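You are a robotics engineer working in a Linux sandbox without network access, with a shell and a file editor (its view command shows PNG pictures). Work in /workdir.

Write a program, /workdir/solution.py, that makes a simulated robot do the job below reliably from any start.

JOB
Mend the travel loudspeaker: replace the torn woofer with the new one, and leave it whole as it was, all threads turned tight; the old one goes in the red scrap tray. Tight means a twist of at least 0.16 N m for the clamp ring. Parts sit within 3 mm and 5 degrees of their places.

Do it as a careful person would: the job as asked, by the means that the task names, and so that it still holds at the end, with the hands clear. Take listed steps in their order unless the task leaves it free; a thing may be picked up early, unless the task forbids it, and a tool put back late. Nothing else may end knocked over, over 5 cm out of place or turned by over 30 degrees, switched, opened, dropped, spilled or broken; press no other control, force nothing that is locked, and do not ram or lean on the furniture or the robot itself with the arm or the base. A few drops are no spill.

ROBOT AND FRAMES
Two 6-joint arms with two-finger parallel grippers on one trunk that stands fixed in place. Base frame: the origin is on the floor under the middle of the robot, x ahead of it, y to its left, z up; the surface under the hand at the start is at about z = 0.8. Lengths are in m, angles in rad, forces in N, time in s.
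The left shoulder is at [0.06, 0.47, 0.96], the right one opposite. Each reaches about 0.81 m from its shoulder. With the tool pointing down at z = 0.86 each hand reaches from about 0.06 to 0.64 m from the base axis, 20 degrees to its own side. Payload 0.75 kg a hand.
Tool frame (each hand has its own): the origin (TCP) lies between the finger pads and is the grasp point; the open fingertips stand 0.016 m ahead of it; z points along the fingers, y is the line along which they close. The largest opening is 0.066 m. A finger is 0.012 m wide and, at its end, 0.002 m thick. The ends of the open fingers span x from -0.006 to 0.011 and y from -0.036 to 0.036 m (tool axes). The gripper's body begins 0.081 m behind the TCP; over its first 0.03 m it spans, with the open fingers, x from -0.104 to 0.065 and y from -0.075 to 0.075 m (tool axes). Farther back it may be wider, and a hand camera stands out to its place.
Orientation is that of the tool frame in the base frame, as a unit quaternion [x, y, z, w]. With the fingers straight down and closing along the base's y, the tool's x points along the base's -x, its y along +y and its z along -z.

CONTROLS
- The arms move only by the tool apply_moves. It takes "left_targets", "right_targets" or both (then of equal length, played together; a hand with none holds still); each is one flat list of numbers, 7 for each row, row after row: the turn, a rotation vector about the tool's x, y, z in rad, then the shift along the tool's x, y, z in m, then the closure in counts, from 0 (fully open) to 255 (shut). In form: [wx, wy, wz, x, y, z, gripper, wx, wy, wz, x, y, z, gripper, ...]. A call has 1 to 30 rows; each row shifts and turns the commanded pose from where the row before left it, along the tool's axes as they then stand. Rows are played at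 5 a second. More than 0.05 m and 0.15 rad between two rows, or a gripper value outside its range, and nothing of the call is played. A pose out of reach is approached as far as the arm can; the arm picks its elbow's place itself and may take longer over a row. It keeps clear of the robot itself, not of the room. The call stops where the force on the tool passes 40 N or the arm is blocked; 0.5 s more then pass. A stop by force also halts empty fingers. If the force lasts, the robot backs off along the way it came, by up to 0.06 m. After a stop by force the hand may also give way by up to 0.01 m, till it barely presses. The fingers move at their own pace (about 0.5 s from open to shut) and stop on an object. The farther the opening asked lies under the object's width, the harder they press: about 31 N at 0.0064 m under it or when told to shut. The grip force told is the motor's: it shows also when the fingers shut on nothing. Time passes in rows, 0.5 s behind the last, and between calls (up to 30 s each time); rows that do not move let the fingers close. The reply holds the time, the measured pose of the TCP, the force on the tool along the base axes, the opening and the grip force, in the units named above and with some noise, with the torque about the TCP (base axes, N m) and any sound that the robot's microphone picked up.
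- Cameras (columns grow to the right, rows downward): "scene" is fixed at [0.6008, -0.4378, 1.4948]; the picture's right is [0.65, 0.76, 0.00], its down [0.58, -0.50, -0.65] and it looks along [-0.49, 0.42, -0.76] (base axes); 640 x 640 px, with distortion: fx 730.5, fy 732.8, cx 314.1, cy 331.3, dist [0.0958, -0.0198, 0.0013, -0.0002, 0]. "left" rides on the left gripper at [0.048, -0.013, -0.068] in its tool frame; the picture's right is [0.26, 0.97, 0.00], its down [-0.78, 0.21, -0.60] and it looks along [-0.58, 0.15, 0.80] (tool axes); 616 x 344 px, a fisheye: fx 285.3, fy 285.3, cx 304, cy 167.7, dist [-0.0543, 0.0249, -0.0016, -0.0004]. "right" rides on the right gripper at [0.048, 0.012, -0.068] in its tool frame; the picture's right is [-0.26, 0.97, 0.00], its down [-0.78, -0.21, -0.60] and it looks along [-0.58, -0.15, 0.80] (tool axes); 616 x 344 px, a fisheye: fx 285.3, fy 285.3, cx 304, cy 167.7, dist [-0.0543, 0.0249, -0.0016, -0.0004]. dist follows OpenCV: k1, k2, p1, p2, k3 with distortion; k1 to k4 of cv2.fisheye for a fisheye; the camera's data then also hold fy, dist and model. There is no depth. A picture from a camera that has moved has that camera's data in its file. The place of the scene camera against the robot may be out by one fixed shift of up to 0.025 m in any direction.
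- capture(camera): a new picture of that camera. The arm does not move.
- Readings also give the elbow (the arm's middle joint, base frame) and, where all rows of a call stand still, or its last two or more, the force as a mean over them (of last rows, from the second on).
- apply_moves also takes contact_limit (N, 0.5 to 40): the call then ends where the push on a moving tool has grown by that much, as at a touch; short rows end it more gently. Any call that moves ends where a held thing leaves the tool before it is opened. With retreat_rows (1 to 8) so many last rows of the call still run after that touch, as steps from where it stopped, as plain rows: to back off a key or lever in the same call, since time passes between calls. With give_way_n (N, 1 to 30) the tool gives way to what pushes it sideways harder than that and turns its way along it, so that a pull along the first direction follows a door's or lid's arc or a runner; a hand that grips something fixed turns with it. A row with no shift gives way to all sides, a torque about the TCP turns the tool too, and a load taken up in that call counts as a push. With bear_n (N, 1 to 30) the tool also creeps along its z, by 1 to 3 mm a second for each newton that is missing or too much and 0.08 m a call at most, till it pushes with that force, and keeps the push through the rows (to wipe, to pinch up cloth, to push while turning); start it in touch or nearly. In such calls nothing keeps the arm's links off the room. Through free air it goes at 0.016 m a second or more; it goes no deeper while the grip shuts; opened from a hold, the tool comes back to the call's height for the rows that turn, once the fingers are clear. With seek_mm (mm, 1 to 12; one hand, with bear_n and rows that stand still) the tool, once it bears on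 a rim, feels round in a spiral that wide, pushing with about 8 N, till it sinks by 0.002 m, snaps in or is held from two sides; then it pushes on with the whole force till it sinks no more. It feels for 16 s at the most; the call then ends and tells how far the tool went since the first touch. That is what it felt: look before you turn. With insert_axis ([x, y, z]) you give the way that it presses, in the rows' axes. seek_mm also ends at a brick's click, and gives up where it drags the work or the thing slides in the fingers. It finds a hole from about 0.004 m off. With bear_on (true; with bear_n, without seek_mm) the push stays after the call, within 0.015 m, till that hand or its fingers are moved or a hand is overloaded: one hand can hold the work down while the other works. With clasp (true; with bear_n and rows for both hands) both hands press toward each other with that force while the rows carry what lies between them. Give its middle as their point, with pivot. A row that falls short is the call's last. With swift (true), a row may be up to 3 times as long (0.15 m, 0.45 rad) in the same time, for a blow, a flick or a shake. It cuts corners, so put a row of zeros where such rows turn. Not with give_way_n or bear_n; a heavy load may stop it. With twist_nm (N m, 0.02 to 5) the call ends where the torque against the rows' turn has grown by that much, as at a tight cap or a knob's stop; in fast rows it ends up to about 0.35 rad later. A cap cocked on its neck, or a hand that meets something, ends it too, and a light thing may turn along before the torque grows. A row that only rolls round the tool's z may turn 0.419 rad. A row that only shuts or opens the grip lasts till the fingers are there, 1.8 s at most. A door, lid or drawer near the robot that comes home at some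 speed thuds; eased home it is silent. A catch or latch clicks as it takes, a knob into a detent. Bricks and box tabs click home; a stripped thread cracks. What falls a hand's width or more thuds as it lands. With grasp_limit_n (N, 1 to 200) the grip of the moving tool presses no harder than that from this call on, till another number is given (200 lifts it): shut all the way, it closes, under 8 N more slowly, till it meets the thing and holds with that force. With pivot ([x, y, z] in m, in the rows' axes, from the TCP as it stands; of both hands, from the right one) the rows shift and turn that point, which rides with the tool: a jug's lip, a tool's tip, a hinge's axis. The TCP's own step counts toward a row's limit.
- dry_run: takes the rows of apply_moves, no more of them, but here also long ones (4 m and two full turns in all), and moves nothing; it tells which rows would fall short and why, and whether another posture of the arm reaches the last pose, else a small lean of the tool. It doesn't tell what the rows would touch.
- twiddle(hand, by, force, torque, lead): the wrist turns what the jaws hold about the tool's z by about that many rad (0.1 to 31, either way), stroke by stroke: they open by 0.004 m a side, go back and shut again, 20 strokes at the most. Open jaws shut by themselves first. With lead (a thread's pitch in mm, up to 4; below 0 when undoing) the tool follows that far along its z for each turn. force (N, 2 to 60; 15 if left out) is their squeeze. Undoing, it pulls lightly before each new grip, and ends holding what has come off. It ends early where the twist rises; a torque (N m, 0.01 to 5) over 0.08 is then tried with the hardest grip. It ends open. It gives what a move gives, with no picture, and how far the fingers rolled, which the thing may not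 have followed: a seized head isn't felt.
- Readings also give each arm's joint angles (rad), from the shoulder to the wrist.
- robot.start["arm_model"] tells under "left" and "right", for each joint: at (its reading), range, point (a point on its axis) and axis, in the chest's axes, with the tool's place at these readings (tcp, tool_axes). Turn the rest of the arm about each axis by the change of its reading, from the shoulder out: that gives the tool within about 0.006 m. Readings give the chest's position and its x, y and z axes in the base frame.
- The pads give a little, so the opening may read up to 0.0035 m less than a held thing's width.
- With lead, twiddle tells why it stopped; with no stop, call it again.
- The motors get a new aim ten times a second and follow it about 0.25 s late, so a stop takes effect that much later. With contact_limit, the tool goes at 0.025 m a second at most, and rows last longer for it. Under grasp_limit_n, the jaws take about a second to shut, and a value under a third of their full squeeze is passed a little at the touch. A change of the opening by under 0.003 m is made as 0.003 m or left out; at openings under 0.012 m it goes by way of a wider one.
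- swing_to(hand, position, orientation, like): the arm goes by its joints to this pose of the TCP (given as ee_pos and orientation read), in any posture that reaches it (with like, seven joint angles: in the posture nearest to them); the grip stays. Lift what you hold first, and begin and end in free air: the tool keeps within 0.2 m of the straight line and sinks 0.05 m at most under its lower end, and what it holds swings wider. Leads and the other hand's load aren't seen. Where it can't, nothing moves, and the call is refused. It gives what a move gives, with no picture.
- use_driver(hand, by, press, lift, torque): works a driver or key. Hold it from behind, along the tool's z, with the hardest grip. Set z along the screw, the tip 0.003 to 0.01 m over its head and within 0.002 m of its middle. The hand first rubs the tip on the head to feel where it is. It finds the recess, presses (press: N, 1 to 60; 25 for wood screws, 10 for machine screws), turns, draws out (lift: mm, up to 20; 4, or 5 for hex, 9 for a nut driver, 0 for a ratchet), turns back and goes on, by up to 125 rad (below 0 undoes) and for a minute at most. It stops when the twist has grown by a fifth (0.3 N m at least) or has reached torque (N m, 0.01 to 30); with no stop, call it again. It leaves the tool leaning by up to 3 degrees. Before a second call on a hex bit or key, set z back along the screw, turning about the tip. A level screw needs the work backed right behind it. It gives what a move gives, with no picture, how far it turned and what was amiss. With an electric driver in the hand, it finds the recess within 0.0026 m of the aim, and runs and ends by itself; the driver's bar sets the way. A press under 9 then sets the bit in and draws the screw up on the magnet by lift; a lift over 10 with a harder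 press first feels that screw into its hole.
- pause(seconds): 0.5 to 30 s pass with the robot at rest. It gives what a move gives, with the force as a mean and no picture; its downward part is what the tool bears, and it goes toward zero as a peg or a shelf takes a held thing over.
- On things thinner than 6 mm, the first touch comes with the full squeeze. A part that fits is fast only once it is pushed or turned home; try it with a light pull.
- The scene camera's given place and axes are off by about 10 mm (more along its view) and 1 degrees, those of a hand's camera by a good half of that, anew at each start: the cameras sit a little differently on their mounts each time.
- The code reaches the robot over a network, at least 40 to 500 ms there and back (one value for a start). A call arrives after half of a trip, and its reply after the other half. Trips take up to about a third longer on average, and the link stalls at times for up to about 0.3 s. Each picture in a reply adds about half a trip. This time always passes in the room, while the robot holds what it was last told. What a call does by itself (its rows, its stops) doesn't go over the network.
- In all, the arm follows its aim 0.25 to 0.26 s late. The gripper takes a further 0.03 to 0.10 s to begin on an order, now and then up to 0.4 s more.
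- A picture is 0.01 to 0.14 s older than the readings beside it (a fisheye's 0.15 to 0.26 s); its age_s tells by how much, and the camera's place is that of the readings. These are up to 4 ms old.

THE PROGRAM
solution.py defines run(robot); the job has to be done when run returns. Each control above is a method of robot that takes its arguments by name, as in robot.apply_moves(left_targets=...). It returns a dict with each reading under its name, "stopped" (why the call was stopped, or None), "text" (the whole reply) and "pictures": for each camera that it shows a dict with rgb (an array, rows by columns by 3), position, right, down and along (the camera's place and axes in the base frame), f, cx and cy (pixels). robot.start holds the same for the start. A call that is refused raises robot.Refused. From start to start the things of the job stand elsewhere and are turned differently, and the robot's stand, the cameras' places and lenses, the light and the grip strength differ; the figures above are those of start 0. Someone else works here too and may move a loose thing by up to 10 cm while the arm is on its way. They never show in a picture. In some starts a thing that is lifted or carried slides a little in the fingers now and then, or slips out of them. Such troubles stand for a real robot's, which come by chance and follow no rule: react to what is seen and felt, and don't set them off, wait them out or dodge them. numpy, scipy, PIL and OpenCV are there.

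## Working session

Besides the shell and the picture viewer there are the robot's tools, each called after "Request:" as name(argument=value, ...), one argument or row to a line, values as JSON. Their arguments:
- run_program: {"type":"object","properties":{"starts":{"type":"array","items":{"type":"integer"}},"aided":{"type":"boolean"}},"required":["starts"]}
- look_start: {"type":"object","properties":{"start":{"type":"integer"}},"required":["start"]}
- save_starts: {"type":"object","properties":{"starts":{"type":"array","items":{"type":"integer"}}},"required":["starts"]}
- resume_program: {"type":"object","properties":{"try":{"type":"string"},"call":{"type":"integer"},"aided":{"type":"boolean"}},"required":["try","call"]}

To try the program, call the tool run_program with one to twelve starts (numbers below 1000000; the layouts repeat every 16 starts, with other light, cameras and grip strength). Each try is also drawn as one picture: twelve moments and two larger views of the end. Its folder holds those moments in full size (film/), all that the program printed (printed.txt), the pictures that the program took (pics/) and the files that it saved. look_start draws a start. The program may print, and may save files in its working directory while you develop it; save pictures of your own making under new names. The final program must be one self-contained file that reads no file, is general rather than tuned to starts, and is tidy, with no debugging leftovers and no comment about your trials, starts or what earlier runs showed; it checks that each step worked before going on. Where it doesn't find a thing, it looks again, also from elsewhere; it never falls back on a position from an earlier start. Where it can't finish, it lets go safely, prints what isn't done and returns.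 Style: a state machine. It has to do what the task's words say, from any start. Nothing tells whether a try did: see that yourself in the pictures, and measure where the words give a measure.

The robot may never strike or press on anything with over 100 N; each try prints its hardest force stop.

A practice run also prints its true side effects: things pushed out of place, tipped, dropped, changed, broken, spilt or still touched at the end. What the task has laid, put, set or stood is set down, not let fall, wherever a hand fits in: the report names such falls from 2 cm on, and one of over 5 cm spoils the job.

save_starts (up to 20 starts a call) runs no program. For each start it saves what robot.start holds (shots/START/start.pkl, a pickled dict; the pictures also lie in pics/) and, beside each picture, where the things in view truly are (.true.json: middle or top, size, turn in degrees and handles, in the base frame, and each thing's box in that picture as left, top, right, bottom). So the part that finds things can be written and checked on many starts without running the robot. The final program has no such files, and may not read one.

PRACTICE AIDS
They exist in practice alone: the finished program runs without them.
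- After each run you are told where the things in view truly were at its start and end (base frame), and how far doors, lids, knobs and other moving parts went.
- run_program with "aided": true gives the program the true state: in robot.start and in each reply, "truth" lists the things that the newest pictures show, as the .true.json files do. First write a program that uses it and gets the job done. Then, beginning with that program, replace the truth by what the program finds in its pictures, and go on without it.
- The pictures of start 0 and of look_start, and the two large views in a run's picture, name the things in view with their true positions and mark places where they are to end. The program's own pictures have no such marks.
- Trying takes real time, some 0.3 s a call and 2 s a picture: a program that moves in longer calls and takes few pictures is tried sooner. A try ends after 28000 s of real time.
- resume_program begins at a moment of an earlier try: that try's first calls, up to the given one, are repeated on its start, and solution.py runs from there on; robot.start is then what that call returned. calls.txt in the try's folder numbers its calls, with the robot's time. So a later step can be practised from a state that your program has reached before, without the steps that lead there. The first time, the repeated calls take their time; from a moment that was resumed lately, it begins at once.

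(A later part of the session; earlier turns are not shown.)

```bash
cd /workdir/dev/src; cat 60_hands.py
```

```text
# ---------------------------------------------------------------- the hands among the things

PARKED = np.array([0.0, -0.35, 2.0, 0.0, 1.3, 0.0])
FREE_HEIGHT = TABLE + 0.085         # an empty hand travels above everything on the near part of the bench
CARRY_HEIGHT = TABLE + 0.035        # a part is carried low, and raised only over what is in its way
LEANS = np.radians([0, -10, 10, -20, 20, -30, 30])
FULL_LEANS = np.radians([0, -15, 15, -30, 30, -45, 45])
ON_EDGE = np.pi / 2


@dataclass
class Stance:
    """A pose that a hand can take up, and how awkward it is."""
    hand: "Hand"
    tool: np.ndarray
    q: np.ndarray
    balls: np.ndarray
    cost: float


def easiest(stances):
    return min(filter(None, stances), key=lambda stance: stance.cost, default=None)


def likeness(q, postures):
    return sum(max(0.0, 1 - np.linalg.norm((q - other) * [1, 1, 1, 1.2, 1.2, 0.6])) for other in postures)


def turns_of(frame, count=12):
    return [frame @ flat_pose(0, 0, 0, 2 * np.pi * index / count) for index in range(count)]


class Hand(Arm):
    """An arm that finds its way among the things, and takes and places them by sight."""

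    def __init__(self, cell, name):
        super().__init__(cell.robot, name, cell.robot.start)
        self.cell = cell
        self.sightings = 0
        self.part = None
        self.held = None        # the held part's frame in the tool's
        self.shunned = []       # joint readings at which a step has failed

    def stretch(self, point):
        return apart(point, self.chain.shoulder)

    def load(self, q=None):
        return self.tool(q) @ self.held

    # ------------------------------------------------ choosing poses

    def stance(self, tool, solids, opening=WIDEST):
        q = self.joints_for(tool)
        if tool[2, 2] > -0.64 or not (posture_ok(q) and posture_ok(self.joints_for(shifted(tool, Z * 0.035)))):
            return None
        balls = arm_balls(self, q, opening)
        room = solid_gap(balls, solids)
        slant = np.arccos(min(-tool[2, :3] @ unit(TIP - self.mount[:3, 3]), 1))
        cost = ((np.pi - tilt_of(tool)) ** 2 + 0.3 * slant ** 2 + 0.1 * abs(q[3]) + 0.01 * q[5] ** 2
                + 25 * max(0.0, 0.015 - room) + max(0.0, 0.9 - q[2]) + max(0.0, 0.6 - q[4])
                + 0.5 * likeness(q, self.shunned))
        if apart(tool[:3, 3], self.cell.case[:3, 3]) < 0.02:    # the camera doesn't see what lies under itself
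            cost += 0.6 * max(0.0, tool[:3, 0] @ self.cell.case[:3, 0] - 0.3)
        return Stance(self, tool, q, balls, cost) if room > 0.002 else None

    def grasps(self, part, frame, leans):
        solids, headings = self.cell.obstacles(part, frame), HEADINGS
        if np.sin(tilt_of(frame)) > 0.2:
            headings = np.arctan2(frame[1, 2], frame[0, 2]) + np.array([0, np.pi])
        found = [self.stance(grasp_pose(part, frame, hand_axes(*angles)), solids) for angles in grid(headings, leans)]
        return sorted(filter(None, found), key=lambda stance: stance.cost)

    def presses(self, spot, leans, solids):
        """Stances with the shut fingertips on the spot."""
        axes = [hand_axes(*angles) for angles in grid(HEADINGS, leans)]
        return list(filter(None, [self.stance(placed(spot, each, lowest_corner(each)), solids, 0.0) for each in axes]))

    def placing(self, part, held, targets, start):
        """The easiest stance with the part, held like that, at one of the targets; the grille rather at the first."""
        solids = self.cell.obstacles(part, targets[0])
        found = [self.stance(target @ inverse(held), solids) for target in targets]
        for index, stance in enumerate(found):
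            if stance:
                stance.cost += 0.03 * abs(stance.q[5] - start[5]) + 0.5 * (part is GRILLE and index > 0)
        return easiest(found)

    # ------------------------------------------------ getting about

    def balls(self, q):
        balls = arm_balls(self, q, self.opening)
        if self.part:
            rim = circle(8) * (self.part.radius - 0.006)
            rims = np.r_[rim - Z * 0.006, rim - Z * (self.part.height - 0.006)]
            balls = np.r_[balls, np.c_[apply(self.load(q), rims), np.full(16, 0.006)]]
        return balls

    def raised(self, q, lift):
        return q - np.eye(6)[1] * lift / max(0.15, self.stretch(self.tool(q)[:3, 3]))

    def route(self, waypoints):
        """A way through the joints, raised at the shoulder over whatever lies on it."""
        path, solids = [self.q], self.cell.solids()
        for goal in waypoints:
            distance = np.linalg.norm(gap(self.tool(goal), self.tool(path[-1]))[:3])
            count = int(max((abs(goal - path[-1]) / [1, 1, 1, 1, 1, 1.2]).max() / 0.1, distance / 0.025)) + 1
            path += list(np.linspace(path[-1], goal, count + 1)[1:])
        path = np.array(path)
        high = path.copy()
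        for _ in range(2):
            floor = CARRY_HEIGHT if self.part else FREE_HEIGHT
            high = np.array([self.raised(q, lift_needed(self.balls(q), solids, floor, 0.012)) for q in high])
        high[:, 1] = path[:, 1] - ndimage.maximum_filter1d(path[:, 1] - high[:, 1], 3)
        return [*high, path[-1]]

    def gap_to_other(self, path):
        return ball_gap(np.array([self.balls(q) for q in path]), self.other.balls(self.other.q)).min()

    def travel(self, goal):
        """Through free air to these joint readings, drawn in on the way where the other hand is near."""
        if goal is None or joint_room(goal) < 0.02:
            raise Trouble(f"the {self.name} arm can't reach its next pose")
        start_in, goal_in = (q + (PARKED - q) * [0, 0.45, 0.45, 0, 0, 0] for q in (self.q, goal))
        best = (min(0.004, self.gap_to_other([self.q]) - 0.005), None)
        for detour in ([], [goal_in], [start_in], [start_in, goal_in]):
            path = self.route(detour + [goal])
            if self.gap_to_other(path) > best[0] + 0.002:
                best = (self.gap_to_other(path), path)
            if best[0] > 0.03:
                break
        if best[1] is None:
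            raise Trouble("the hands are in each other's way")
        self.follow(best[1], rest=1)

    def hover(self, tool, height):
        self.travel(self.joints_for(shifted(tool, Z * height)))

    def rise(self, height=0.03):
        """Straight up; where the arm is too stretched for that, by the shoulder alone."""
        self.follow(self.line(shifted(self.tool(), Z * height), 0.005) or [self.raised(self.q, height)], rest=1)

    def park(self):
        goal = np.r_[PARKED[:5], np.clip(self.q[5], -1.5, 1.5)]
        if abs(self.q - goal).max() > 0.1:
            self.travel(goal)

    # ------------------------------------------------ looking

    def viewpoints(self, point, distance):
        """Joint readings at which the camera sees the point past the fingertips, each with the view's slant."""
        camera = self.mount[:3, 3]
        sight = unit(TIP + X * 0.008 - camera)
        for angles in grid(HEADINGS, FULL_LEANS):
            axes = hand_axes(*angles)
            q = self.joints_for(placed(point, axes, camera + sight * distance))
            if posture_ok(q, 0.15) and not lift_needed(self.balls(q), [], FREE_HEIGHT, 0.0):
                yield q, np.arccos(min(-(axes @ sight)[2], 1))

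    def go_to_view(self, point, distance, unlike=()):
        """Bring the camera near the point, in a posture that differs from those in `unlike`; False if out of reach."""
        def cost(choice):
            q, slant = choice
            return slant ** 2 + 0.25 * abs(q - self.q).max() + 0.1 * abs(q[3]) + 3 * likeness(q, unlike)

        for farther in (1.0, 1.25, 1.6, 2.0):
            choices = list(self.viewpoints(point, distance * farther))
            if choices:
                self.other.park()
                self.travel(min(choices, key=cost)[0])
                return True
        return False

    def check_grip(self):
        if not self.holds(self.part):
            raise Trouble(f"the {self.part.name} has slipped from the fingers")

    def check_load(self, view):
        """Make sure that the part is still held, and measure how it now sits in the fingers."""
        self.check_grip()
        if self.part is TORN or not upright(self.load()):
            return
        if seen := see_part(view, self.part, self.load(), 0.008, 0.002, 3):
            askew = tilt_of(seen.frame) > np.radians(1.5 if self.part is GRILLE else 4)
            self.held = inverse(self.tool()) @ (seen.frame if askew else levelled(seen.frame))

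    def sight_case(self, reach=0.012):
        """Look at the case, and at what the hand holds; returns the case's pose and the view."""
        view = self.look()
        if self.part:
            self.check_load(view)
        case = self.cell.sight_case(self, view, reach, [(self.part, self.load())] if self.part else [])
        if case is None:
            self.cell.lose(SPEAKER)
        return case, view

    def sight(self, part, reach, view=None):
        """The pose of a part that lies on the bench or in the tray, or sits in the case."""
        cell, seated = self.cell, part is NECK or self.cell.where[part] is Place.CASE
        if seated and (part in (NECK, TORN) or cell.untouched(part)):
            return self.sight_case(reach)[0] @ pose(Z * part.seat)
        view = view or self.look()
        if seated:
            case = cell.sight_case(self, view, reach)
            if seen := see_part(view, part, cell.seat(part), reach if case is None else 0.008, 0.003, 3):
                return levelled(seen.frame)
            cell.lose(SPEAKER if case is None else part)
        if part is TORN or cell.astray(part):
            frame = locate([view], part, cell.frames[part], min(reach, 0.02), any_tilt=False)
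        else:
            seen = see_part(view, part, cell.frames[part], reach, 0.002, 2) or cell.spot(view, part)
            frame = seen.frame if seen else None
        if frame is None:
            cell.lose(part)
        cell.note(part, frame)
        return levelled(frame) if upright(frame) else frame

    def inspect(self, part, guess):
        """The pose of a part that may lie anyhow, from close views from two sides; or None."""
        views, postures = [], []
        while len(views) < 2 and self.go_to_view(middle_of(part, guess), 0.17, postures):
            postures.append(self.q.copy())
            views.append(self.look())
            self.cell.sight_case(self, views[-1])
        return identify(views, part, guess) if views else None

    # ------------------------------------------------ taking and placing

    def touch(self, tool):
        self.settle(shifted(tool, Z * 0.008), 0.0015, 0.003)
        self.move(shifted(tool, -Z * 0.002), step=0.003, rest=1)

    def reach_for(self, part, stance):
        """Bring the open fingers round the part; returns its pose."""
        known, axes = self.cell.frame_of(part), stance.tool[:3, :3]
        top = known[2, 3] + (0.0 if upright(known) else extent(part, known[:3, 2])[1])
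        depth = top - apply(stance.tool, lowest_corner(axes))[2]
        self.hover(stance.tool, depth + 0.025)
        frame = self.sight(part, 0.03)
        if apart(frame[:3, 3], known[:3, 3]) > 0.02:
            raise Trouble(f"the {part.name} stands elsewhere than planned for")
        self.move(shifted(grasp_pose(part, frame, axes), Z * (depth + 0.007)), rest=1)
        above, frame = frame, self.sight(part, 0.01)
        if apart(frame[:3, 3], above[:3, 3]) > 0.008:
            raise Trouble(f"the {part.name} has moved")
        self.settle(grasp_pose(part, frame, axes))
        return frame

    def clasp(self, part):
        self.grip()
        if not self.holds(part):
            raise Trouble(f"the fingers have not closed on the {part.name}")

    def gripped(self, part, guess):
        """The pose of a part between the fingers, which hide much of the case."""
        seen = see_part(self.look(), part, guess, 0.008, 0.003, 3)
        if not seen:
            raise Trouble(f"the {part.name} doesn't show between the fingers")
        return levelled(seen.frame)

    def take_up(self, part, held):
        self.part, self.held = part, held
        self.cell.where[part] = Place.HAND
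        self.cell.handled.add(part)

    def pick(self, part, stance):
        self.other.park()
        frame = self.reach_for(part, stance)
        self.clasp(part)
        self.take_up(part, held_frame(self.tool(), frame))
        self.rise()
        self.check_load(self.look())

    def holding_at(self, frame, height=0.0):
        """The tool's pose at which the held part is that much above the frame."""
        return shifted(frame, Z * height) @ inverse(self.held)

    def bring_over(self, targets, height):
        """Carry the part above the easiest of the targets, which is returned."""
        stance = self.placing(self.part, self.held, targets, self.q)
        if stance is None:
            raise Trouble(f"the {self.name} arm can't bring the {self.part.name} to its place")
        self.hover(stance.tool, height)
        return stance.tool @ self.held

    def lower(self, frame, across=0.003):
        """Lower the part to the frame, and on until it bears on something."""
        self.settle(self.holding_at(frame, 0.006), across, 0.003)
        for depth in (0.006, 0.011, 0.016):
            self.move(self.holding_at(frame, -depth), step=0.003, rest=1)
            if self.load()[2, 3] > frame[2, 3] - depth + 0.0035:
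                return

    def let_go(self):
        part, frame = self.part, self.load()
        self.release()
        self.part = None
        self.cell.note(part, frame)

    def draw_back(self):
        """Let go of whatever isn't being carried, and rise clear of the things."""
        self.relax()
        if self.part and not self.holds(self.part):
            part = self.part
            self.let_go()
            self.cell.where[part] = Place.UNKNOWN
        elif not self.part and self.closure and self.opening > 0.01:
            self.release()
        if lift_needed(self.balls(self.q), self.cell.solids(), TABLE + 0.02, 0.008):
            self.rise()

    def put_down_here(self):
        """Set the held part down on whatever is under it."""
        frame = self.load()
        height = lift_needed(np.array([[*frame[:2, 3], TABLE, 0.0]]), self.cell.solids(), TABLE, self.part.radius)
        self.lower(shifted(frame, Z * (TABLE + height + extent(self.part, frame[:3, 2])[0] - frame[2, 3])))
        self.let_go()
        self.rise()

    def put_down(self, hands, suits=lambda spot: True):
        """Set the held part down on a bare spot that is handy for these hands: upright if it can be, else on its edge."""
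        part, cell = self.part, self.cell
        for tilt in (0.0, ON_EDGE, tilt_of(self.load())):
            for spot in islice(cell.free_spots(part, hands), 60):
                targets = resting(part, spot, tilt)
                if self.placing(part, self.held, targets, self.q) and suits(targets[0]):
                    target = self.bring_over(targets, CARRY_HEIGHT - TABLE)
                    view = self.look()
                    self.check_load(view)
                    cell.notice(view)
                    if min(solid.distance(spot) for solid in cell.solids()) < part.radius + 0.008:
                        raise Trouble(f"the spot for the {part.name} is taken")
                    self.lower(target)
                    self.let_go()
                    self.rise()
                    return
        raise Trouble(f"there is no room to set the {part.name} down")
```

```bash
cd /workdir/dev/src; sed -n 1,300p 70_repair.py
```

```text
# ---------------------------------------------------------------- planning

UPRIGHT_REACH = 0.568       # from the shoulder, with the fingers straight down
LEANING_REACH = 0.71
NEAREST_WORK = 0.25         # clear of the robot's trunk and of the bench's edge
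LABEL_SPOTS = [np.array([x, 0.004, CASE_TOP]) for x in (0.043, 0.053)]


def plan_move(cell, part, source, targets):
    """The easiest stance for taking the part from which it can be brought to one of the targets, or None."""
    plans = []
    for hand in cell.hands:
        for lean in LEANS if upright(source) else FULL_LEANS:
            for take in hand.grasps(part, source, [lean])[:5]:
                give = hand.placing(part, held_frame(take.tool, source), targets, take.q)
                if give:
                    take.cost += give.cost
                    plans.append(take)
    return easiest(plans)


def scrap_poses(tray, source):
    """Poses of the torn woofer on the tray's floor: upright, or tilted as it is at the source."""
    floor = apply(tray, Z * (TRAY_FLOOR - TRAY.height))
    return resting(TORN, floor) + ([] if upright(source) else resting(TORN, floor, tilt_of(source)))


def plan_pull(cell):
    """Stances for one hand round the grille and the other on the label, and the spot on the label."""
    plans = []
    for puller in cell.hands:
        grips = puller.grasps(GRILLE, cell.seat(GRILLE), FULL_LEANS)
        for spot in LABEL_SPOTS:
            holds = puller.other.presses(apply(cell.case, spot), FULL_LEANS, cell.solids([SPEAKER]))
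            for grip in grips if holds else ():
                gaps = ball_gap(grip.balls, np.array([hold.balls for hold in holds]))
                costs = [0.5 * hold.cost for hold in holds] + 60 * np.maximum(0.022 - gaps, 0) + 20 * spot[0]
                if gaps[costs.argmin()] > 0.012:
                    plans.append((grip.cost + costs.min(), grip, holds[costs.argmin()], spot))
    return min(plans, key=lambda plan: plan[0])[1:] if plans else None


def overreach(cell, places):
    """By how much the arms would fall short of their work, were the case's axis at each of these places."""
    short = np.min([hand.stretch(places) for hand in cell.hands], axis=0) - UPRIGHT_REACH
    short = np.maximum(short, NEAREST_WORK - places[..., 0])
    if cell.untouched(GRILLE):
        label = places + cell.case[:3, :3] @ LABEL_SPOTS[0]
        both = [np.maximum(hand.stretch(places), hand.other.stretch(label)) for hand in cell.hands]
        short = np.maximum(short, np.min(both, axis=0) - LEANING_REACH)
    return short


def plan_slide(cell, spare):
    """The least shift of the case over bare bench that brings it within reach."""
    shifts = grid(span(0.1, MAP_STEP), span(0.1, MAP_STEP), [0.0])
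    shifts = shifts[overreach(cell, cell.case[:3, 3] + shifts) < -spare]
    rim = apply(cell.case, rounded_rim(*CASE_ENDS, CASE_HALF_WIDTH, CASE_CORNER)[0][::4])
    room = np.min([solid.distance(rim + shifts[:, None]) for solid in cell.solids([SPEAKER, NECK])], axis=(0, 2))
    return shifts[(np.linalg.norm(shifts, axis=1) + 5 * np.maximum(0.015 - room, 0)).argmin()]


# ---------------------------------------------------------------- the job

CASE_PRESS = 22.0           # N, with which one hand holds the case down while the other pulls the grille
ROCKING = np.r_[[0 * Z], np.repeat(circle(8) * 0.8, 2, axis=0), [0 * Z]]    # N m; a straight pull jams the grille
STROKE = 2.8                # the wrist rolls this far to either side in a stroke
RING_THREAD = 6.6 * np.pi   # the ring is free after this much of a turn
RING_TWIST = 0.21           # N m, beyond the friction of the wrist
SWEEP = grid([0.3, 0.5], [-0.3, -0.1, 0.1, 0.3], [TABLE])


@dataclass
class Play:
    """How far a part may be from its seat: below, above and aside (m), and its tilt (degrees)."""
    below: float
    above: float
    aside: float
    tilt: float

    def allows(self, miss):
        return (-self.below < miss[2, 3] < self.above and np.hypot(*miss[:2, 3]) < self.aside
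                and tilt_of(miss) < np.radians(self.tilt))


SEATED = {GRILLE: Play(0.002, 0.012, 0.003, 8), RING: Play(0.002, THREAD_LENGTH + 0.002, 0.002, 5),
          TORN: Play(0.006, 0.006, 0.005, 12), NEW: Play(0.004, 0.004, 0.003, 7)}
ON_NECK = Play(0.006, 0.012, 0.006, 12)
RING_TIGHT = Play(0.002, 0.003, 0.002, 5)
GRILLE_SNAPPED = Play(0.0015, 0.001, 0.002, 3)
GRILLE_HOME = Play(0.0015, 0.0006, 0.002, 3)
PATIENCE = 16               # for one state; a pass counts as 1, a failure as 3


class State(Enum):
    SEARCH = "find a thing"
    CALIBRATE = "calibrate the arms"
    PUT_DOWN = "set down what a hand holds"
    STAND_UP = "stand a fallen part on the bench"
    SLIDE = "slide the speaker within reach"
    PULL_GRILLE = "pull the grille off"
    UNSCREW = "unscrew the clamp ring"
    SCRAP = "put the torn woofer in the scrap tray"
    INSERT = "put the new woofer in"
    SEAT_RING = "set the clamp ring on its thread"
    TIGHTEN = "turn the clamp ring tight"
    FIT_GRILLE = "set the grille on"
    PRESS_GRILLE = "press the grille home"
    SLIDE_BACK = "slide the speaker back"
    CHECK = "check the work"


class Repair:
    """The state machine. Each state does one step and checks it; the next state follows from where the things are."""

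    def __init__(self, robot):
        self.robot = robot
        self.cell = Cell(robot)
        self.hands = self.cell.hands
        self.seated = set()         # the parts that were seen to sit right in the case
        self.fastened = set()       # those of them that were then turned tight or pressed home
        self.checked = False
        self.home = None            # where the case stood at first
        self.spare = 0.0            # how far inside the arms' reach the case has to stand
        self.threaded = RING_THREAD
        self.ring_press = 10.0      # N; keeps the case from turning with the ring

    def due(self):
        """The states that are still to be gone through, in their order."""
        cell, where = self.cell, self.cell.where
        self.seated = seated = {part for part in self.seated if where[part] is Place.CASE}
        self.fastened = fastened = self.fastened & seated
        found = where[SPEAKER] is not Place.UNKNOWN
        rules = [(State.PUT_DOWN, any(hand.part for hand in self.hands)),
                 (State.SEARCH, not found),
                 (State.CALIBRATE, self.home is None),
                 (State.SEARCH, Place.UNKNOWN in where.values()),
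                 (State.STAND_UP, any(map(cell.astray, (GRILLE, RING, NEW)))),
                 (State.SLIDE, found and GRILLE not in fastened and overreach(cell, cell.case[:3, 3]) > 0.008 - self.spare),
                 (State.PULL_GRILLE, where[GRILLE] is Place.CASE and not (RING in fastened and GRILLE in seated)),
                 (State.UNSCREW, where[RING] is Place.CASE and not {NEW, RING} <= seated),
                 (State.SCRAP, where[TORN] is not Place.TRAY),
                 (State.INSERT, NEW not in seated),
                 (State.SEAT_RING, RING not in seated),
                 (State.TIGHTEN, RING not in fastened),
                 (State.FIT_GRILLE, GRILLE not in seated),
                 (State.PRESS_GRILLE, GRILLE not in fastened),
                 (State.SLIDE_BACK, self.home is not None and apart(self.home[:3, 3], cell.case[:3, 3]) > 0.03),
                 (State.CHECK, not self.checked)]
        return list(dict.fromkeys(state for state, is_due in rules if is_due))

    def run(self):
        effort = Counter()
        for hand in self.hands:
            hand.relax()
        while (due := self.due()) and effort[due[0]] < PATIENCE:
            effort[due[0]] += 1 if self.step(due[0]) else 3
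        if due:
            self.give_up()
            print("Not done: " + "; ".join(state.value for state in due) + ".")
        else:
            print("The loudspeaker is mended.")

    def step(self, state):
        try:
            getattr(self, state.name.lower())()
            return True
        except (Trouble, self.robot.Refused) as trouble:
            print(f"{state.value}: {trouble}")
            for hand in self.hands:
                hand.shunned.append(hand.q)
            self.recover()
            return False

    def attempt(self, action):
        try:
            action()
        except (Trouble, self.robot.Refused) as trouble:
            print(f"while drawing back: {trouble}")

    def recover(self):
        """Bring both hands clear, keeping only what they carry."""
        for hand in self.hands:
            self.attempt(hand.draw_back)
        if self.hands[0].gap_to_other([self.hands[0].q]) < 0.05:
            self.attempt(min(self.hands, key=lambda hand: hand.opening + bool(hand.part)).park)
        for hand in self.hands:
            if not hand.part:
                self.attempt(lambda: hand.set_opening(WIDEST))
        self.cell.case_may_have_moved(0.01)

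    def give_up(self):
        for hand in self.hands:
            if hand.part:
                self.attempt(hand.put_down_here)
        for hand in self.hands:
            self.attempt(hand.park)

    def nearest(self, point):
        return min(self.hands, key=lambda hand: hand.stretch(point))

    # ------------------------------------------------ finding things

    def search_views(self, part):
        last = self.cell.frame_of(part)
        if last is None:
            yield self.cell.scene()
        elif self.nearest(last[:3, 3]).go_to_view(last[:3, 3], 0.24):
            yield self.nearest(last[:3, 3]).look()
        for hand in self.hands:
            hand.park()
        yield self.cell.scene()
        for point in SWEEP:
            if self.nearest(point).go_to_view(point, 0.28):
                yield self.nearest(point).look()

    def search(self):
        cell = self.cell
        part = next(part for part, place in cell.where.items() if place is Place.UNKNOWN)
        for view in self.search_views(part):
            if part in cell.handled:
                for clue in cell.clues(view, part):
                    frame = self.nearest(clue[:3, 3]).inspect(part, clue)
                    if frame is not None:
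                        self.judge(part, inverse(cell.seat(part)) @ frame)
                        return
            elif seen := find_case(view, cell.case_outline()) if part is SPEAKER else cell.spot(view, part):
                cell.note(part, seen.frame)
                return
        if part is NEW:
            cell.handled.add(NEW)       # it may have fallen over
        raise Trouble(f"the {part.name} is nowhere to be seen")

    def judge(self, part, miss):
        """Keep in mind where the part is, given its pose against its seat.
        A ring or grille that is askew on the neck may have caught there, so it has to come off the way it did at first."""
        right = SEATED[part].allows(miss)
        self.seated = self.seated | {part} if right else self.seated - {part}
        if right or (part in (RING, GRILLE) and ON_NECK.allows(miss)):
            self.cell.where[part] = Place.CASE
        else:
            self.cell.note(part, self.cell.seat(part) @ miss)

    def calibrate(self):
        """Each hand finds its camera's place from its fingers, and its reading errors from views of the case."""
        cell = self.cell
        for hand in self.hands:
            pictures, postures = [self.robot.start["pictures"][hand.name]], []
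            for distance in (0.22, 0.19, 0.17, 0.2, 0.24, 0.18):
                if not hand.go_to_view(apply(cell.case, CASE_MIDDLE + Z * CASE_TOP), distance, postures):
                    break
                postures.append(hand.q.copy())
                pictures.append(hand.picture())
                mount = find_mount(pictures, hand.stated_mount, hand.opening)
                if mount is not None:
                    hand.mount = mount
                    view = View(pictures[-1], hand.tool() @ hand.mount)
                    if cell.sight_case(hand, view, 0.02 if hand.sightings else 0.045) is None:
                        cell.lose(SPEAKER)
                    cell.map_bench(view)
                    cell.notice(view)
                if hand.sightings >= 3:
                    break
        if not all(hand.sightings for hand in self.hands):
            raise Trouble("a hand has not seen both its fingers and the case")
        self.home = cell.case

    # ------------------------------------------------ moving things

    def put_down(self):
        for hand in self.hands:
            if hand.part:
                hand.other.park()
                hand.put_down([hand])

    def stand_up(self):
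        """A part that lies on its face takes more passes: it is stood on its edge, if need be after a move to open bench."""
        cell = self.cell
        part = next(filter(cell.astray, (GRILLE, RING, NEW)))
        source = cell.frames[part]
        for tilt in (0.0, ON_EDGE, tilt_of(source)):
            for spot in islice(cell.free_spots(part, [self.nearest(source[:3, 3])]), 3):
                if stance := plan_move(cell, part, source, resting(part, spot, tilt)):
                    stance.hand.pick(part, stance)
                    stance.hand.put_down([stance.hand])
                    cell.where[part] = Place.UNKNOWN
                    return
        raise Trouble(f"no hand can take the {part.name} as it lies")

    def fetch(self, part, targets):
        """Pick the part up for these targets; where no hand reaches both ends, it is handed over by way of the bench."""
        cell = self.cell
        stance = plan_move(cell, part, cell.frame_of(part), targets)
        if stance is None:
            relay = easiest(grasp for hand in self.hands for grasp in hand.grasps(part, cell.frame_of(part), FULL_LEANS))
            if relay:
                relay.hand.pick(part, relay)
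                relay.hand.put_down(self.hands, lambda spot: plan_move(cell, part, spot, targets))
```

```bash
cd /workdir/dev/src; sed -n 301,600p 70_repair.py
```

```text
                stance = plan_move(cell, part, cell.frame_of(part), targets)
        if stance is None:
            raise Trouble(f"the {part.name} is out of reach")
        stance.hand.pick(part, stance)
        return stance.hand

    def aim_at_case(self, hand, targets, height):
        """Bring the held part that much over its seat, by sight; returns the seat's pose."""
        yaw = yaw_of(hand.bring_over(targets, height + 0.008))
        seat = self.cell.seat(hand.part)
        for reach in (0.03, 0.012):
            known, seat = seat, hand.sight_case(reach)[0] @ pose(Z * hand.part.seat)
            if apart(known[:3, 3], seat[:3, 3]) > reach:
                raise Trouble("the speaker has moved")
            seat = flat_pose(*seat[:3, 3], yaw)
            hand.settle(hand.holding_at(seat, height), 0.0012, 0.002)
        return seat

    def drag_case(self, shift):
        cell, part = self.cell, self.cell.outermost()
        stance = easiest(grasp for hand in self.hands for grasp in hand.grasps(part, cell.frame_of(part), LEANS)
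                         if posture_ok(hand.joints_for(shifted(grasp.tool, shift))))
        if stance is None:
            raise Trouble("no hand can slide the speaker")
        hand, goal = stance.hand, cell.case[:3, 3] + shift
        hand.other.park()
        hand.reach_for(part, stance)
        hand.clasp(part)
        held = inverse(hand.tool()) @ cell.case
        try:
            hand.move(shifted(hand.tool(), (goal - cell.case[:3, 3]) * (1 + 0.003 / np.linalg.norm(shift))), 0.005, rest=1)
        finally:
            cell.note(SPEAKER, hand.tool() @ held)
        hand.release()
        hand.rise()
        cell.sight_case(hand, hand.look())

    def slide(self):
        self.drag_case(plan_slide(self.cell, self.spare))

    def slide_back(self):
        self.drag_case(self.home[:3, 3] - self.cell.case[:3, 3])

    # ------------------------------------------------ taking the speaker apart

    def pull_grille(self):
        cell = self.cell
        plan = plan_pull(cell)
        if plan is None:
            self.spare += 0.015
            raise Trouble("the hands can't both reach the speaker")
        grip, hold, spot = plan
        puller, holder = grip.hand, hold.hand
        puller.park()
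        known, axes = cell.case, hold.tool[:3, :3]
        holder.hover(hold.tool, 0.04)
        case, _ = holder.sight_case(0.03)
        if apart(case[:3, 3], known[:3, 3]) > 0.01:
            raise Trouble("the speaker has moved")
        holder.set_opening(0.0)
        holder.touch(placed(apply(case, spot), axes, lowest_corner(axes)))
        holder.push(-Z * CASE_PRESS)
        frame = puller.reach_for(GRILLE, grip)
        puller.clasp(GRILLE)
        start = puller.tool()
        self.prise(puller, frame[:3, 3])
        puller.take_up(GRILLE, inverse(start) @ frame)
        puller.check_grip()
        puller.move(shifted(start, Z * 0.032), 0.005, rest=1)
        holder.rise()
        holder.park()
        holder.set_opening(WIDEST)
        puller.check_load(puller.look())
        puller.put_down([puller, self.nearest(cell.case[:3, 3])])

    def prise(self, puller, top):
        """Rock the grille round, pulling ever harder, till it comes."""
        height, puller.heard = puller.tool()[2, 3], ""
        for force in (5, 7, 9, 11, 13, 15, 17, 19):
            puller.push(Z * force, top, ROCKING)
            if "pop" in puller.heard or puller.tool()[2, 3] > height + 0.008:
                return
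        raise Trouble("the grille has not come off")

    def grip_ring(self, worker, roll):
        """Take the ring squarely from above, with the wrist at that roll, and bear down on it; returns its pose."""
        cell = self.cell
        if worker.holds(RING):
            worker.release()
            worker.rise(RING.grip + 0.01)
            worker.roll_to(roll)
            cell.case_may_have_moved(0.003)
        else:
            worker.other.park()
            self.over_ring(worker, roll, 0.025)
        for _ in range(3):
            ring = worker.sight(RING, 0.03)
            grasp = grasp_pose(RING, ring, hand_axes(heading_of(worker.tool()), 0), 0.0)
            if apart(grasp[:3, 3], worker.tool()[:3, 3]) < 0.008:
                worker.move(shifted(grasp, Z * (RING.grip + 0.006)), rest=1)
                worker.settle(grasp)
                worker.clasp(RING)
                worker.push(-Z * self.ring_press)
                return worker.gripped(RING, ring)
            if overreach(cell, cell.case[:3, 3]) > 0.008:
                break
            self.over_ring(worker, roll, 0.015)
        raise Trouble("the speaker has moved")

    def over_ring(self, worker, roll, height):
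        top = shifted(self.cell.seat(RING), Z * (RING.grip + height))
        q = worker.joints_for(grasp_pose(RING, top, hand_axes(0, 0), 0.0))
        worker.travel(None if q is None else np.r_[q[:5], roll])

    def unscrew(self):
        worker = self.nearest(self.cell.case[:3, 3])
        for _ in range(8):
            ring = self.grip_ring(worker, STROKE if self.threaded else 0.0)
            if self.threaded:
                stroke = np.clip(self.threaded, 2.2, 2 * STROKE)
                begun = self.break_loose(worker, ring) if self.threaded == RING_THREAD else 0.0
                worker.screw(ring[:3, 3], begun - stroke)
                self.threaded = max(self.threaded - stroke, 0.0)
            if not self.threaded:
                if self.lift_ring(worker, ring):
                    worker.put_down([worker])
                    return
                self.threaded = np.pi
        raise Trouble("the ring does not come free")

    def break_loose(self, worker, ring):
        """Undo the ring slowly until it runs lightly; returns how far it has turned."""
        worker.screw(ring[:3, 3], -0.35, 0.04)
        twists = []
        for _ in range(3):
            worker.screw(ring[:3, 3], -0.08, 0.04)
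            twists.append(abs(worker.torque[2]))
        if np.mean(twists) > 0.22:
            self.press_harder()
            raise Trouble("the case turns with the ring")
        return 0.35 + 0.08 * len(twists)

    def lift_ring(self, worker, ring):
        """Lift the ring off its thread; if the case comes along, set it back."""
        cell = self.cell
        ring, start = worker.gripped(RING, ring), worker.tool()
        worker.move(shifted(start, Z * 0.012), 0.002, rest=1)
        lift, view = worker.tool() @ inverse(start), worker.look()
        outline = case_outline(NECK, [(RING, lift @ ring)])
        standing, lifted = (fit_outline(view, case, outline, spread(0.002, 0.002, 3, 5)) for case in (cell.case, lift @ cell.case))
        if lifted and lifted.frame[2, 3] > TABLE + 0.005 and lifted.support > 10 + (standing.support if standing else 0):
            worker.move(start, 0.002, rest=1)
            return False
        worker.take_up(RING, inverse(start) @ ring)
        worker.rise(0.018)
        worker.check_load(worker.look())
        return True

    def scrap(self):
        cell = self.cell
        hand = self.fetch(TORN, scrap_poses(cell.frames[TRAY], cell.frame_of(TORN)))
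        for _ in range(3):
            known = cell.frames[TRAY]
            target = hand.bring_over(scrap_poses(known, hand.load()), 0.035)
            view = hand.look()
            hand.check_load(view)
            shift = gap(hand.sight(TRAY, 0.03, view), known)[:3]
            if np.linalg.norm(shift) < 0.015:
                hand.lower(shifted(target, shift))
                hand.let_go()
                hand.rise()
                hand.sight(TORN, 0.015)
                return
        raise Trouble("the tray keeps moving")

    # ------------------------------------------------ putting it together

    def check_seat(self, hand, part, play=None):
        """Measure the part against the case; with `play`, it has to be that near its final place."""
        case, view = hand.sight_case()
        seat = case @ pose(Z * part.seat)
        seen = see_part(view, part, seat, 0.01, 0.003, 5)
        if not seen:
            self.cell.lose(part)
        miss = inverse(seat) @ seen.frame
        self.judge(part, miss)
        if not (play or SEATED[part]).allows(miss):
            raise Trouble(f"the {part.name} does not sit right")

    def insert(self):
        targets = turns_of(self.cell.seat(NEW))
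        hand = self.fetch(NEW, targets)
        hand.lower(self.aim_at_case(hand, targets, 0.023), 0.0007)
        hand.let_go()
        self.cell.where[NEW] = Place.CASE
        hand.rise(0.015)
        self.check_seat(hand, NEW)

    def seat_ring(self):
        """The ring is let go just over the neck, so that it finds the start of the thread by itself."""
        targets = turns_of(self.cell.seat(RING))
        hand = self.fetch(RING, targets)
        seat = self.aim_at_case(hand, targets, THREAD_LENGTH + 0.02)
        hand.settle(hand.holding_at(seat, THREAD_LENGTH + 0.009), 0.0006, 0.0015)
        hand.set_opening(WIDEST)
        hand.part, self.cell.where[RING] = None, Place.CASE
        hand.rise(0.008)
        self.cell.case_may_have_moved(0.003)
        self.check_seat(hand, RING)

    def tighten(self):
        worker = self.nearest(self.cell.case[:3, 3])
        friction = worker.roll_friction()
        for _ in range(7):
            ring = self.grip_ring(worker, -STROKE)
            if worker.screw(ring[:3, 3], 2 * STROKE, twist_nm=0.12) and self.try_twist(worker, friction):
                self.threaded = RING_THREAD
                worker.release()
                worker.rise(0.02)
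                self.check_seat(worker, RING, RING_TIGHT)
                self.fastened.add(RING)
                return
        self.seated.discard(RING)
        raise Trouble("the ring has not taken the thread")

    def try_twist(self, worker, friction):
        """Turn the ring on in small steps; tells whether it takes the full twist at several of them."""
        ring, firm = self.grip_ring(worker, 0.0), 0
        for _ in range(16):
            worker.screw(ring[:3, 3], 0.045)
            firm += worker.torque[2] - friction > RING_TWIST
            if firm == 4:
                return True
        self.press_harder()
        return False

    def press_harder(self):
        self.ring_press = min(self.ring_press + 3, 18)

    def fit_grille(self):
        targets = turns_of(self.cell.seat(GRILLE), 6)
        hand = self.fetch(GRILLE, targets)
        hand.lower(self.aim_at_case(hand, targets, 0.025) @ pose(Z * 0.004), 0.0008)
        hand.let_go()
        self.cell.where[GRILLE] = Place.CASE
        hand.rise()
        self.check_seat(hand, GRILLE)

    def press_grille(self):
        cell = self.cell
        top = cell.seat(GRILLE)[:3, 3]
        stance = easiest(press for hand in self.hands for press in hand.presses(top, LEANS, cell.solids([SPEAKER, NECK])))
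        if stance is None:
            raise Trouble("the grille is out of reach")
        hand, axes = stance.hand, stance.tool[:3, :3]
        hand.other.park()
        hand.hover(stance.tool, 0.03)
        top = hand.sight(GRILLE, 0.03)[:3, 3]
        hand.set_opening(0.0)
        hand.touch(placed(top, axes, TIP))
        hand.heard = ""
        for force in range(12, 40, 4):
            hand.push(-Z * force, top)
            if "snap" in hand.heard:
                break
        hand.rise()
        hand.set_opening(WIDEST)
        self.check_seat(hand, GRILLE, GRILLE_SNAPPED if "snap" in hand.heard else GRILLE_HOME)
        self.fastened.add(GRILLE)

    def check(self):
        """A last look at the tray, since others work here too; then the hands go clear."""
        cell = self.cell
        hand = self.nearest(cell.frames[TRAY][:3, 3])
        if hand.go_to_view(cell.frames[TRAY][:3, 3], 0.2):
            view = hand.look()
            hand.sight(TRAY, 0.03, view)
            hand.sight(TORN, 0.03, view)
        for hand in self.hands:
            hand.park()
        self.checked = cell.where[TORN] is Place.TRAY


def run(robot):
    Repair(robot).run()
```

```bash
cd /workdir; ls runs/060_start7 | head -50; cat dev/footer.py; cat dev/build.sh; cat dev/ev.sh; cat dev/ed.py
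```

```text
calls.txt
ck_0199_SEARCH.pkl
ck_0207_STAND_UP.pkl
ck_0229_SEARCH.pkl
ck_0235_STAND_UP.pkl
ck_0253_SEARCH.pkl
ck_0259_STAND_UP.pkl
ck_0278_SEARCH.pkl
ck_0284_STAND_UP.pkl
ck_0301_STAND_UP.pkl
ck_0320_SEARCH.pkl
ck_0326_STAND_UP.pkl
ck_0344_SEARCH.pkl
dbg.txt
film.png
log.pkl
printed.txt
solution.py


# ---- development logging only
import pickle as _pickle, time as _time, traceback as _tb
np.set_printoptions(precision=1, suppress=True, linewidth=220)
_U = np.array([1e3, 1e3, 1e3, 57.3, 57.3, 57.3])
_dbg = open('dbg.txt', 'w'); _LOG = []; _NOW = {'truth': {}, 'n': 0, 'pic': 0, 't': 0}
def D(*a): print(f"[{_NOW['n']} p{_NOW['pic']} t{_NOW['t']:.0f}]", *a, file=_dbg, flush=True)
def TR():
    T = _NOW['truth']
    return ' | '.join(f"{n.split()[-1 if n[0] in 'trc' and 'woofer' not in n else 0]} {np.round(np.array(T[n]['centre']) * 1e3).astype(int)} y{T[n]['yaw']:.0f} t{T[n]['tilt']}" for n in ('travel loudspeaker', 'round grille', 'clamp ring', 'torn woofer', 'new woofer') if n in T)
class _Proxy:
    def __init__(s, r): s.r = r; s.start = r.start; s.Refused = r.Refused; s.note(r.start)
    def note(s, rep):
        if rep.get('truth'): _NOW['truth'] = {t['name']: t for t in rep['truth'] if 'centre' in t}
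    def __getattr__(s, m):
        def call(**k):
            rep = getattr(s.r, m)(**k); _NOW['n'] += 1; s.note(rep); _NOW['t'] = rep.get('t', _NOW['t'])
            if m == 'capture': _NOW['pic'] += 1
            small = {a: b for a, b in rep.items() if a != 'pictures'}
            small['pictures'] = {c: {a: b for a, b in p.items() if a != 'rgb'} for c, p in rep.get('pictures', {}).items()}
            _LOG.append((m, k, small))
            odd = [l for l in rep['text'].split('\n') if not l.startswith(('left_', 'right_', 'chest', 't:', 'taken')) and 'joints allow' not in l]
            odd = [l for l in odd if not l.startswith('stops so far')]
            if odd: D('  >>', m, odd)
            return rep
        return call
_VIEWS = []
_look = Arm.look
def _look2(s):
    v = _look(s); _VIEWS.append((_NOW['pic'], s.name, v.frame, s.tool(), s.opening, _NOW['truth'])); return v
Arm.look = _look2
_learn = Cell.learn
def _learn2(s, arm, seen):
    m = gap(seen.frame, s.case); r = _learn(s, arm, seen)
    D('learn', arm.name, seen.support, round(seen.share, 2), 'miss', m * _U, 'rest', gap(r, s.case) * _U, 'case', s.case[:2, 3] * 1e3, round(np.degrees(yaw_of(s.case)), 1), 'err', np.degrees(arm.error[:6]), arm.error[6:] * 1e3); return r
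Cell.learn = _learn2
_settle = Arm.settle
def _settle2(s, tool, *a, **k):
    n = _NOW['n']
    try: _settle(s, tool, *a, **k)
    finally: D('settle', s.name, _NOW['n'] - n, gap(s.tool(), tool) * _U)
Arm.settle = _settle2
class _P(_pickle.Pickler):
    def persistent_id(s, o):
        if isinstance(o, _Proxy): return 'robot'
        if isinstance(o, type) and globals().get(o.__name__) is o and o.__module__ == __name__: return o.__name__
class _UP(_pickle.Unpickler):
    def persistent_load(s, k): return s.robot if k == 'robot' else globals()[k]
def CK(obj, name):
    with open(f"ck_{_NOW['n']:04d}_{name}.pkl", 'wb') as f: _P(f).dump((obj, dict(_NOW)))
def LOAD(robot):
    import base64, io
    u = _UP(io.BytesIO(base64.b64decode(_STATE))); u.robot = robot; obj, now = u.load(); _NOW.update(now); _NOW['pic'] = 0
    P = {p.name: p for p in (GRILLE, RING, TORN, NEW, TRAY, SPEAKER, NECK)}; c = obj.cell
    c.where, c.frames = ({P[k.name]: v for k, v in d.items()} for d in (c.where, c.frames))
    c.handled, obj.seated, obj.fastened = ({P[k.name] for k in d} for d in (c.handled, obj.seated, obj.fastened))
    for h in obj.hands: h.part = h.part and P[h.part.name]
    return obj
_step = Repair.step
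def _step2(s, state):
    CK(s, state.name); D('=====', state.name, TR()); return _step(s, state)
Repair.step = _step2
_print = print
def print(*a, **k):
    if 'file' not in k: D('PRINT', *a)
    _print(*a, **k)
_push = Arm.push
def _push2(s, force, *a, **k):
    h = s.heard; _push(s, force, *a, **k)
    if abs(force[2]) > 10.5 or force[2] > 0: D('push', s.name, force[2], 'F', s.force, 'z', round(s.tool()[2, 3] * 1e3, 1))
Arm.push = _push2
_screw = Arm.screw
def _screw2(s, c, angle, *a, **k):
    r = _screw(s, c, angle, *a, **k); D('screw', round(angle, 2), 'Tz', s.torque[2], 'F', s.force[2], 'z', round(s.tool()[2, 3] * 1e3, 1), 'w', s.opening); return r
Arm.screw = _screw2
_fric = Arm.roll_friction
def _fric2(s):
    r = _fric(s); D('friction', r); return r
Arm.roll_friction = _fric2
def _run(robot):
    if '_STATE' not in globals(): return Repair(robot).run()
    r = LOAD(robot)
    if 'experiment' in globals(): return experiment(r)
    for h in r.hands: h.relax = lambda h=h: h.__dict__.pop('relax')
    r.run()
def run(robot):
    try: _run(_Proxy(robot)); D('===== END', TR())
    except Exception: D(_tb.format_exc()); raise
    finally: _pickle.dump((_LOG, _VIEWS), open('log.pkl', 'wb'))

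_identify = identify
def identify(views, part, guess):
    f = _identify(views, part, guess); D('identify', part.name, len(views), guess[:3, 3] * 1e3, None if f is None else (middle_of(part, f) * 1e3, round(np.degrees(tilt_of(f)))), '|', [t for t in TR().split('|') if part.name.split()[-1 if part is RING else 0] in t]); return f
_judge = Repair.judge
def _judge2(s, part, miss):
    D('judge', part.name, miss[:3, 3] * 1e3, round(np.degrees(tilt_of(miss)), 1)); _judge(s, part, miss)
Repair.judge = _judge2
#!/bin/bash
# build.sh -> final (no footer);  build.sh dbg -> with footer;  build.sh dev/eN.py -> experiment + footer;  CK=file.pkl embeds a checkpoint
cd /workdir
if [ -z "$1" ]; then cat dev/src/*.py > solution.py
elif [ "$1" = dbg ]; then cat dev/src/*.py dev/footer.py > solution.py
else cat dev/src/*.py "$@" dev/footer.py > solution.py; fi
if [ -n "$CK" ]; then echo "_STATE = '$(base64 -w0 $CK)'" >> solution.py; fi
python3 -m py_compile solution.py
#!/bin/bash
# ev.sh RUN_startN [pattern] : states, prints and notable events
grep -E "${2:-=====|PRINT|>>|Error|Traceback}" /workdir/runs/$1/dbg.txt | sed 's/  */ /g; s/\[ /[/g; s/ \]/]/g; s/; the commanded pose is now the measured one//; s/loudspeaker/spk/' | cut -c1-${W:-200}
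def sub(f, a, b):
    f='/workdir/dev/src/'+f if '/' not in f else f
    s=open(f).read(); assert s.count(a)==1, (f,s.count(a),a); open(f,'w').write(s.replace(a,b))
def between(f, a, b, new):
    """replace from marker a up to (not including) marker b"""
    f='/workdir/dev/src/'+f if '/' not in f else f
    s=open(f).read(); assert s.count(a)==1,(f,s.count(a),a); i=s.index(a); j=len(s) if b is None else s.index(b,i+1); open(f,'w').write(s[:i]+new+s[j:])
ARM,HANDS,REPAIR,CELL,THINGS,VISION,SPACE='40_arm.py','60_hands.py','70_repair.py','50_cell.py','30_things.py','20_vision.py','45_space.py'
```

```bash
cd /workdir; W=220 dev/ev.sh 060_start7 | head -120
```

```text
[199 p0 t367] ===== SEARCH spk [281 -79 824] y-51 t0 | grille [329 13 810] y-60 t0 | ring [386 -60 808] y-15 t0 | torn [292 139 816] y-119 t0 | new [212 -144 812] y59 t180
[207 p4 t390] ===== STAND_UP spk [281 -79 824] y-51 t0 | grille [329 13 810] y-60 t0 | ring [386 -60 808] y-15 t0 | torn [292 139 816] y-119 t0 | new [212 -144 812] y59 t180
[229 p8 t431] ===== SEARCH spk [281 -79 824] y-51 t0 | grille [329 13 810] y-60 t0 | ring [386 -60 808] y-15 t0 | torn [292 139 816] y-119 t0 | new [360 -173 812] y-1 t180
[235 p11 t440] ===== STAND_UP spk [281 -79 824] y-51 t0 | grille [329 13 810] y-60 t0 | ring [386 -60 808] y-15 t0 | torn [292 139 816] y-119 t0 | new [360 -173 812] y-1 t180
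[246 p13 t460] >> apply_moves ['stopped in row 4 (right hand): the held thing left the tool']
[246 p13 t460] PRINT stand a fallen part on the bench: the right arm was stopped in row 4 (right hand): the held thing left the tool
[253 p13 t467] ===== SEARCH spk [281 -79 824] y-51 t0 | grille [329 13 810] y-60 t0 | ring [386 -60 808] y-15 t0 | torn [292 139 816] y-119 t0 | new [351 -169 812] y-5 t180
[259 p16 t479] ===== STAND_UP spk [281 -79 824] y-51 t0 | grille [329 13 810] y-60 t0 | ring [386 -60 808] y-15 t0 | torn [292 139 816] y-119 t0 | new [351 -169 812] y-5 t180
[271 p18 t507] >> apply_moves ['stopped in row 5 (right hand): the held thing left the tool']
[271 p18 t507] PRINT stand a fallen part on the bench: the right arm was stopped in row 5 (right hand): the held thing left the tool
[278 p18 t514] ===== SEARCH spk [281 -79 824] y-51 t0 | grille [329 13 810] y-60 t0 | ring [386 -60 808] y-15 t0 | torn [292 139 816] y-119 t0 | new [340 -169 812] y-1 t180
[284 p21 t525] ===== STAND_UP spk [281 -79 824] y-51 t0 | grille [329 13 810] y-60 t0 | ring [386 -60 808] y-15 t0 | torn [292 139 816] y-119 t0 | new [340 -169 812] y-1 t180
[293 p23 t542] PRINT stand a fallen part on the bench: the fingers have not closed on the new woofer
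[301 p23 t551] ===== STAND_UP spk [281 -79 824] y-51 t0 | grille [329 13 810] y-60 t0 | ring [386 -60 808] y-15 t0 | torn [292 139 816] y-119 t0 | new [340 -168 812] y0 t180
[313 p25 t568] >> apply_moves ['stopped in row 4 (right hand): the held thing left the tool']
[313 p25 t568] PRINT stand a fallen part on the bench: the right arm was stopped in row 4 (right hand): the held thing left the tool
[320 p25 t575] ===== SEARCH spk [281 -79 824] y-51 t0 | grille [329 13 810] y-60 t0 | ring [386 -60 808] y-15 t0 | torn [292 139 816] y-119 t0 | new [342 -158 812] y-7 t180
[326 p28 t586] ===== STAND_UP spk [281 -79 824] y-51 t0 | grille [329 13 810] y-60 t0 | ring [386 -60 808] y-15 t0 | torn [292 139 816] y-119 t0 | new [342 -158 812] y-7 t180
[337 p30 t612] >> apply_moves ['stopped in row 4 (right hand): the held thing left the tool']
[337 p30 t612] PRINT stand a fallen part on the bench: the right arm was stopped in row 4 (right hand): the held thing left the tool
[344 p30 t619] ===== SEARCH spk [281 -79 824] y-51 t0 | grille [329 13 810] y-60 t0 | ring [386 -60 808] y-15 t0 | torn [292 139 816] y-119 t0 | new [343 -147 812] y-11 t180
[351 p33 t641] PRINT Not done: stand a fallen part on the bench; put the new woofer in; set the clamp ring on its thread; turn the clamp ring tight; set the grille on; press the grille home; check the work.
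[351 p33 t641] ===== END spk [281 -79 824] y-51 t0 | grille [329 13 810] y-60 t0 | ring [386 -60 808] y-15 t0 | torn [292 139 816] y-119 t0 | new [343 -147 812] y-11 t180
```

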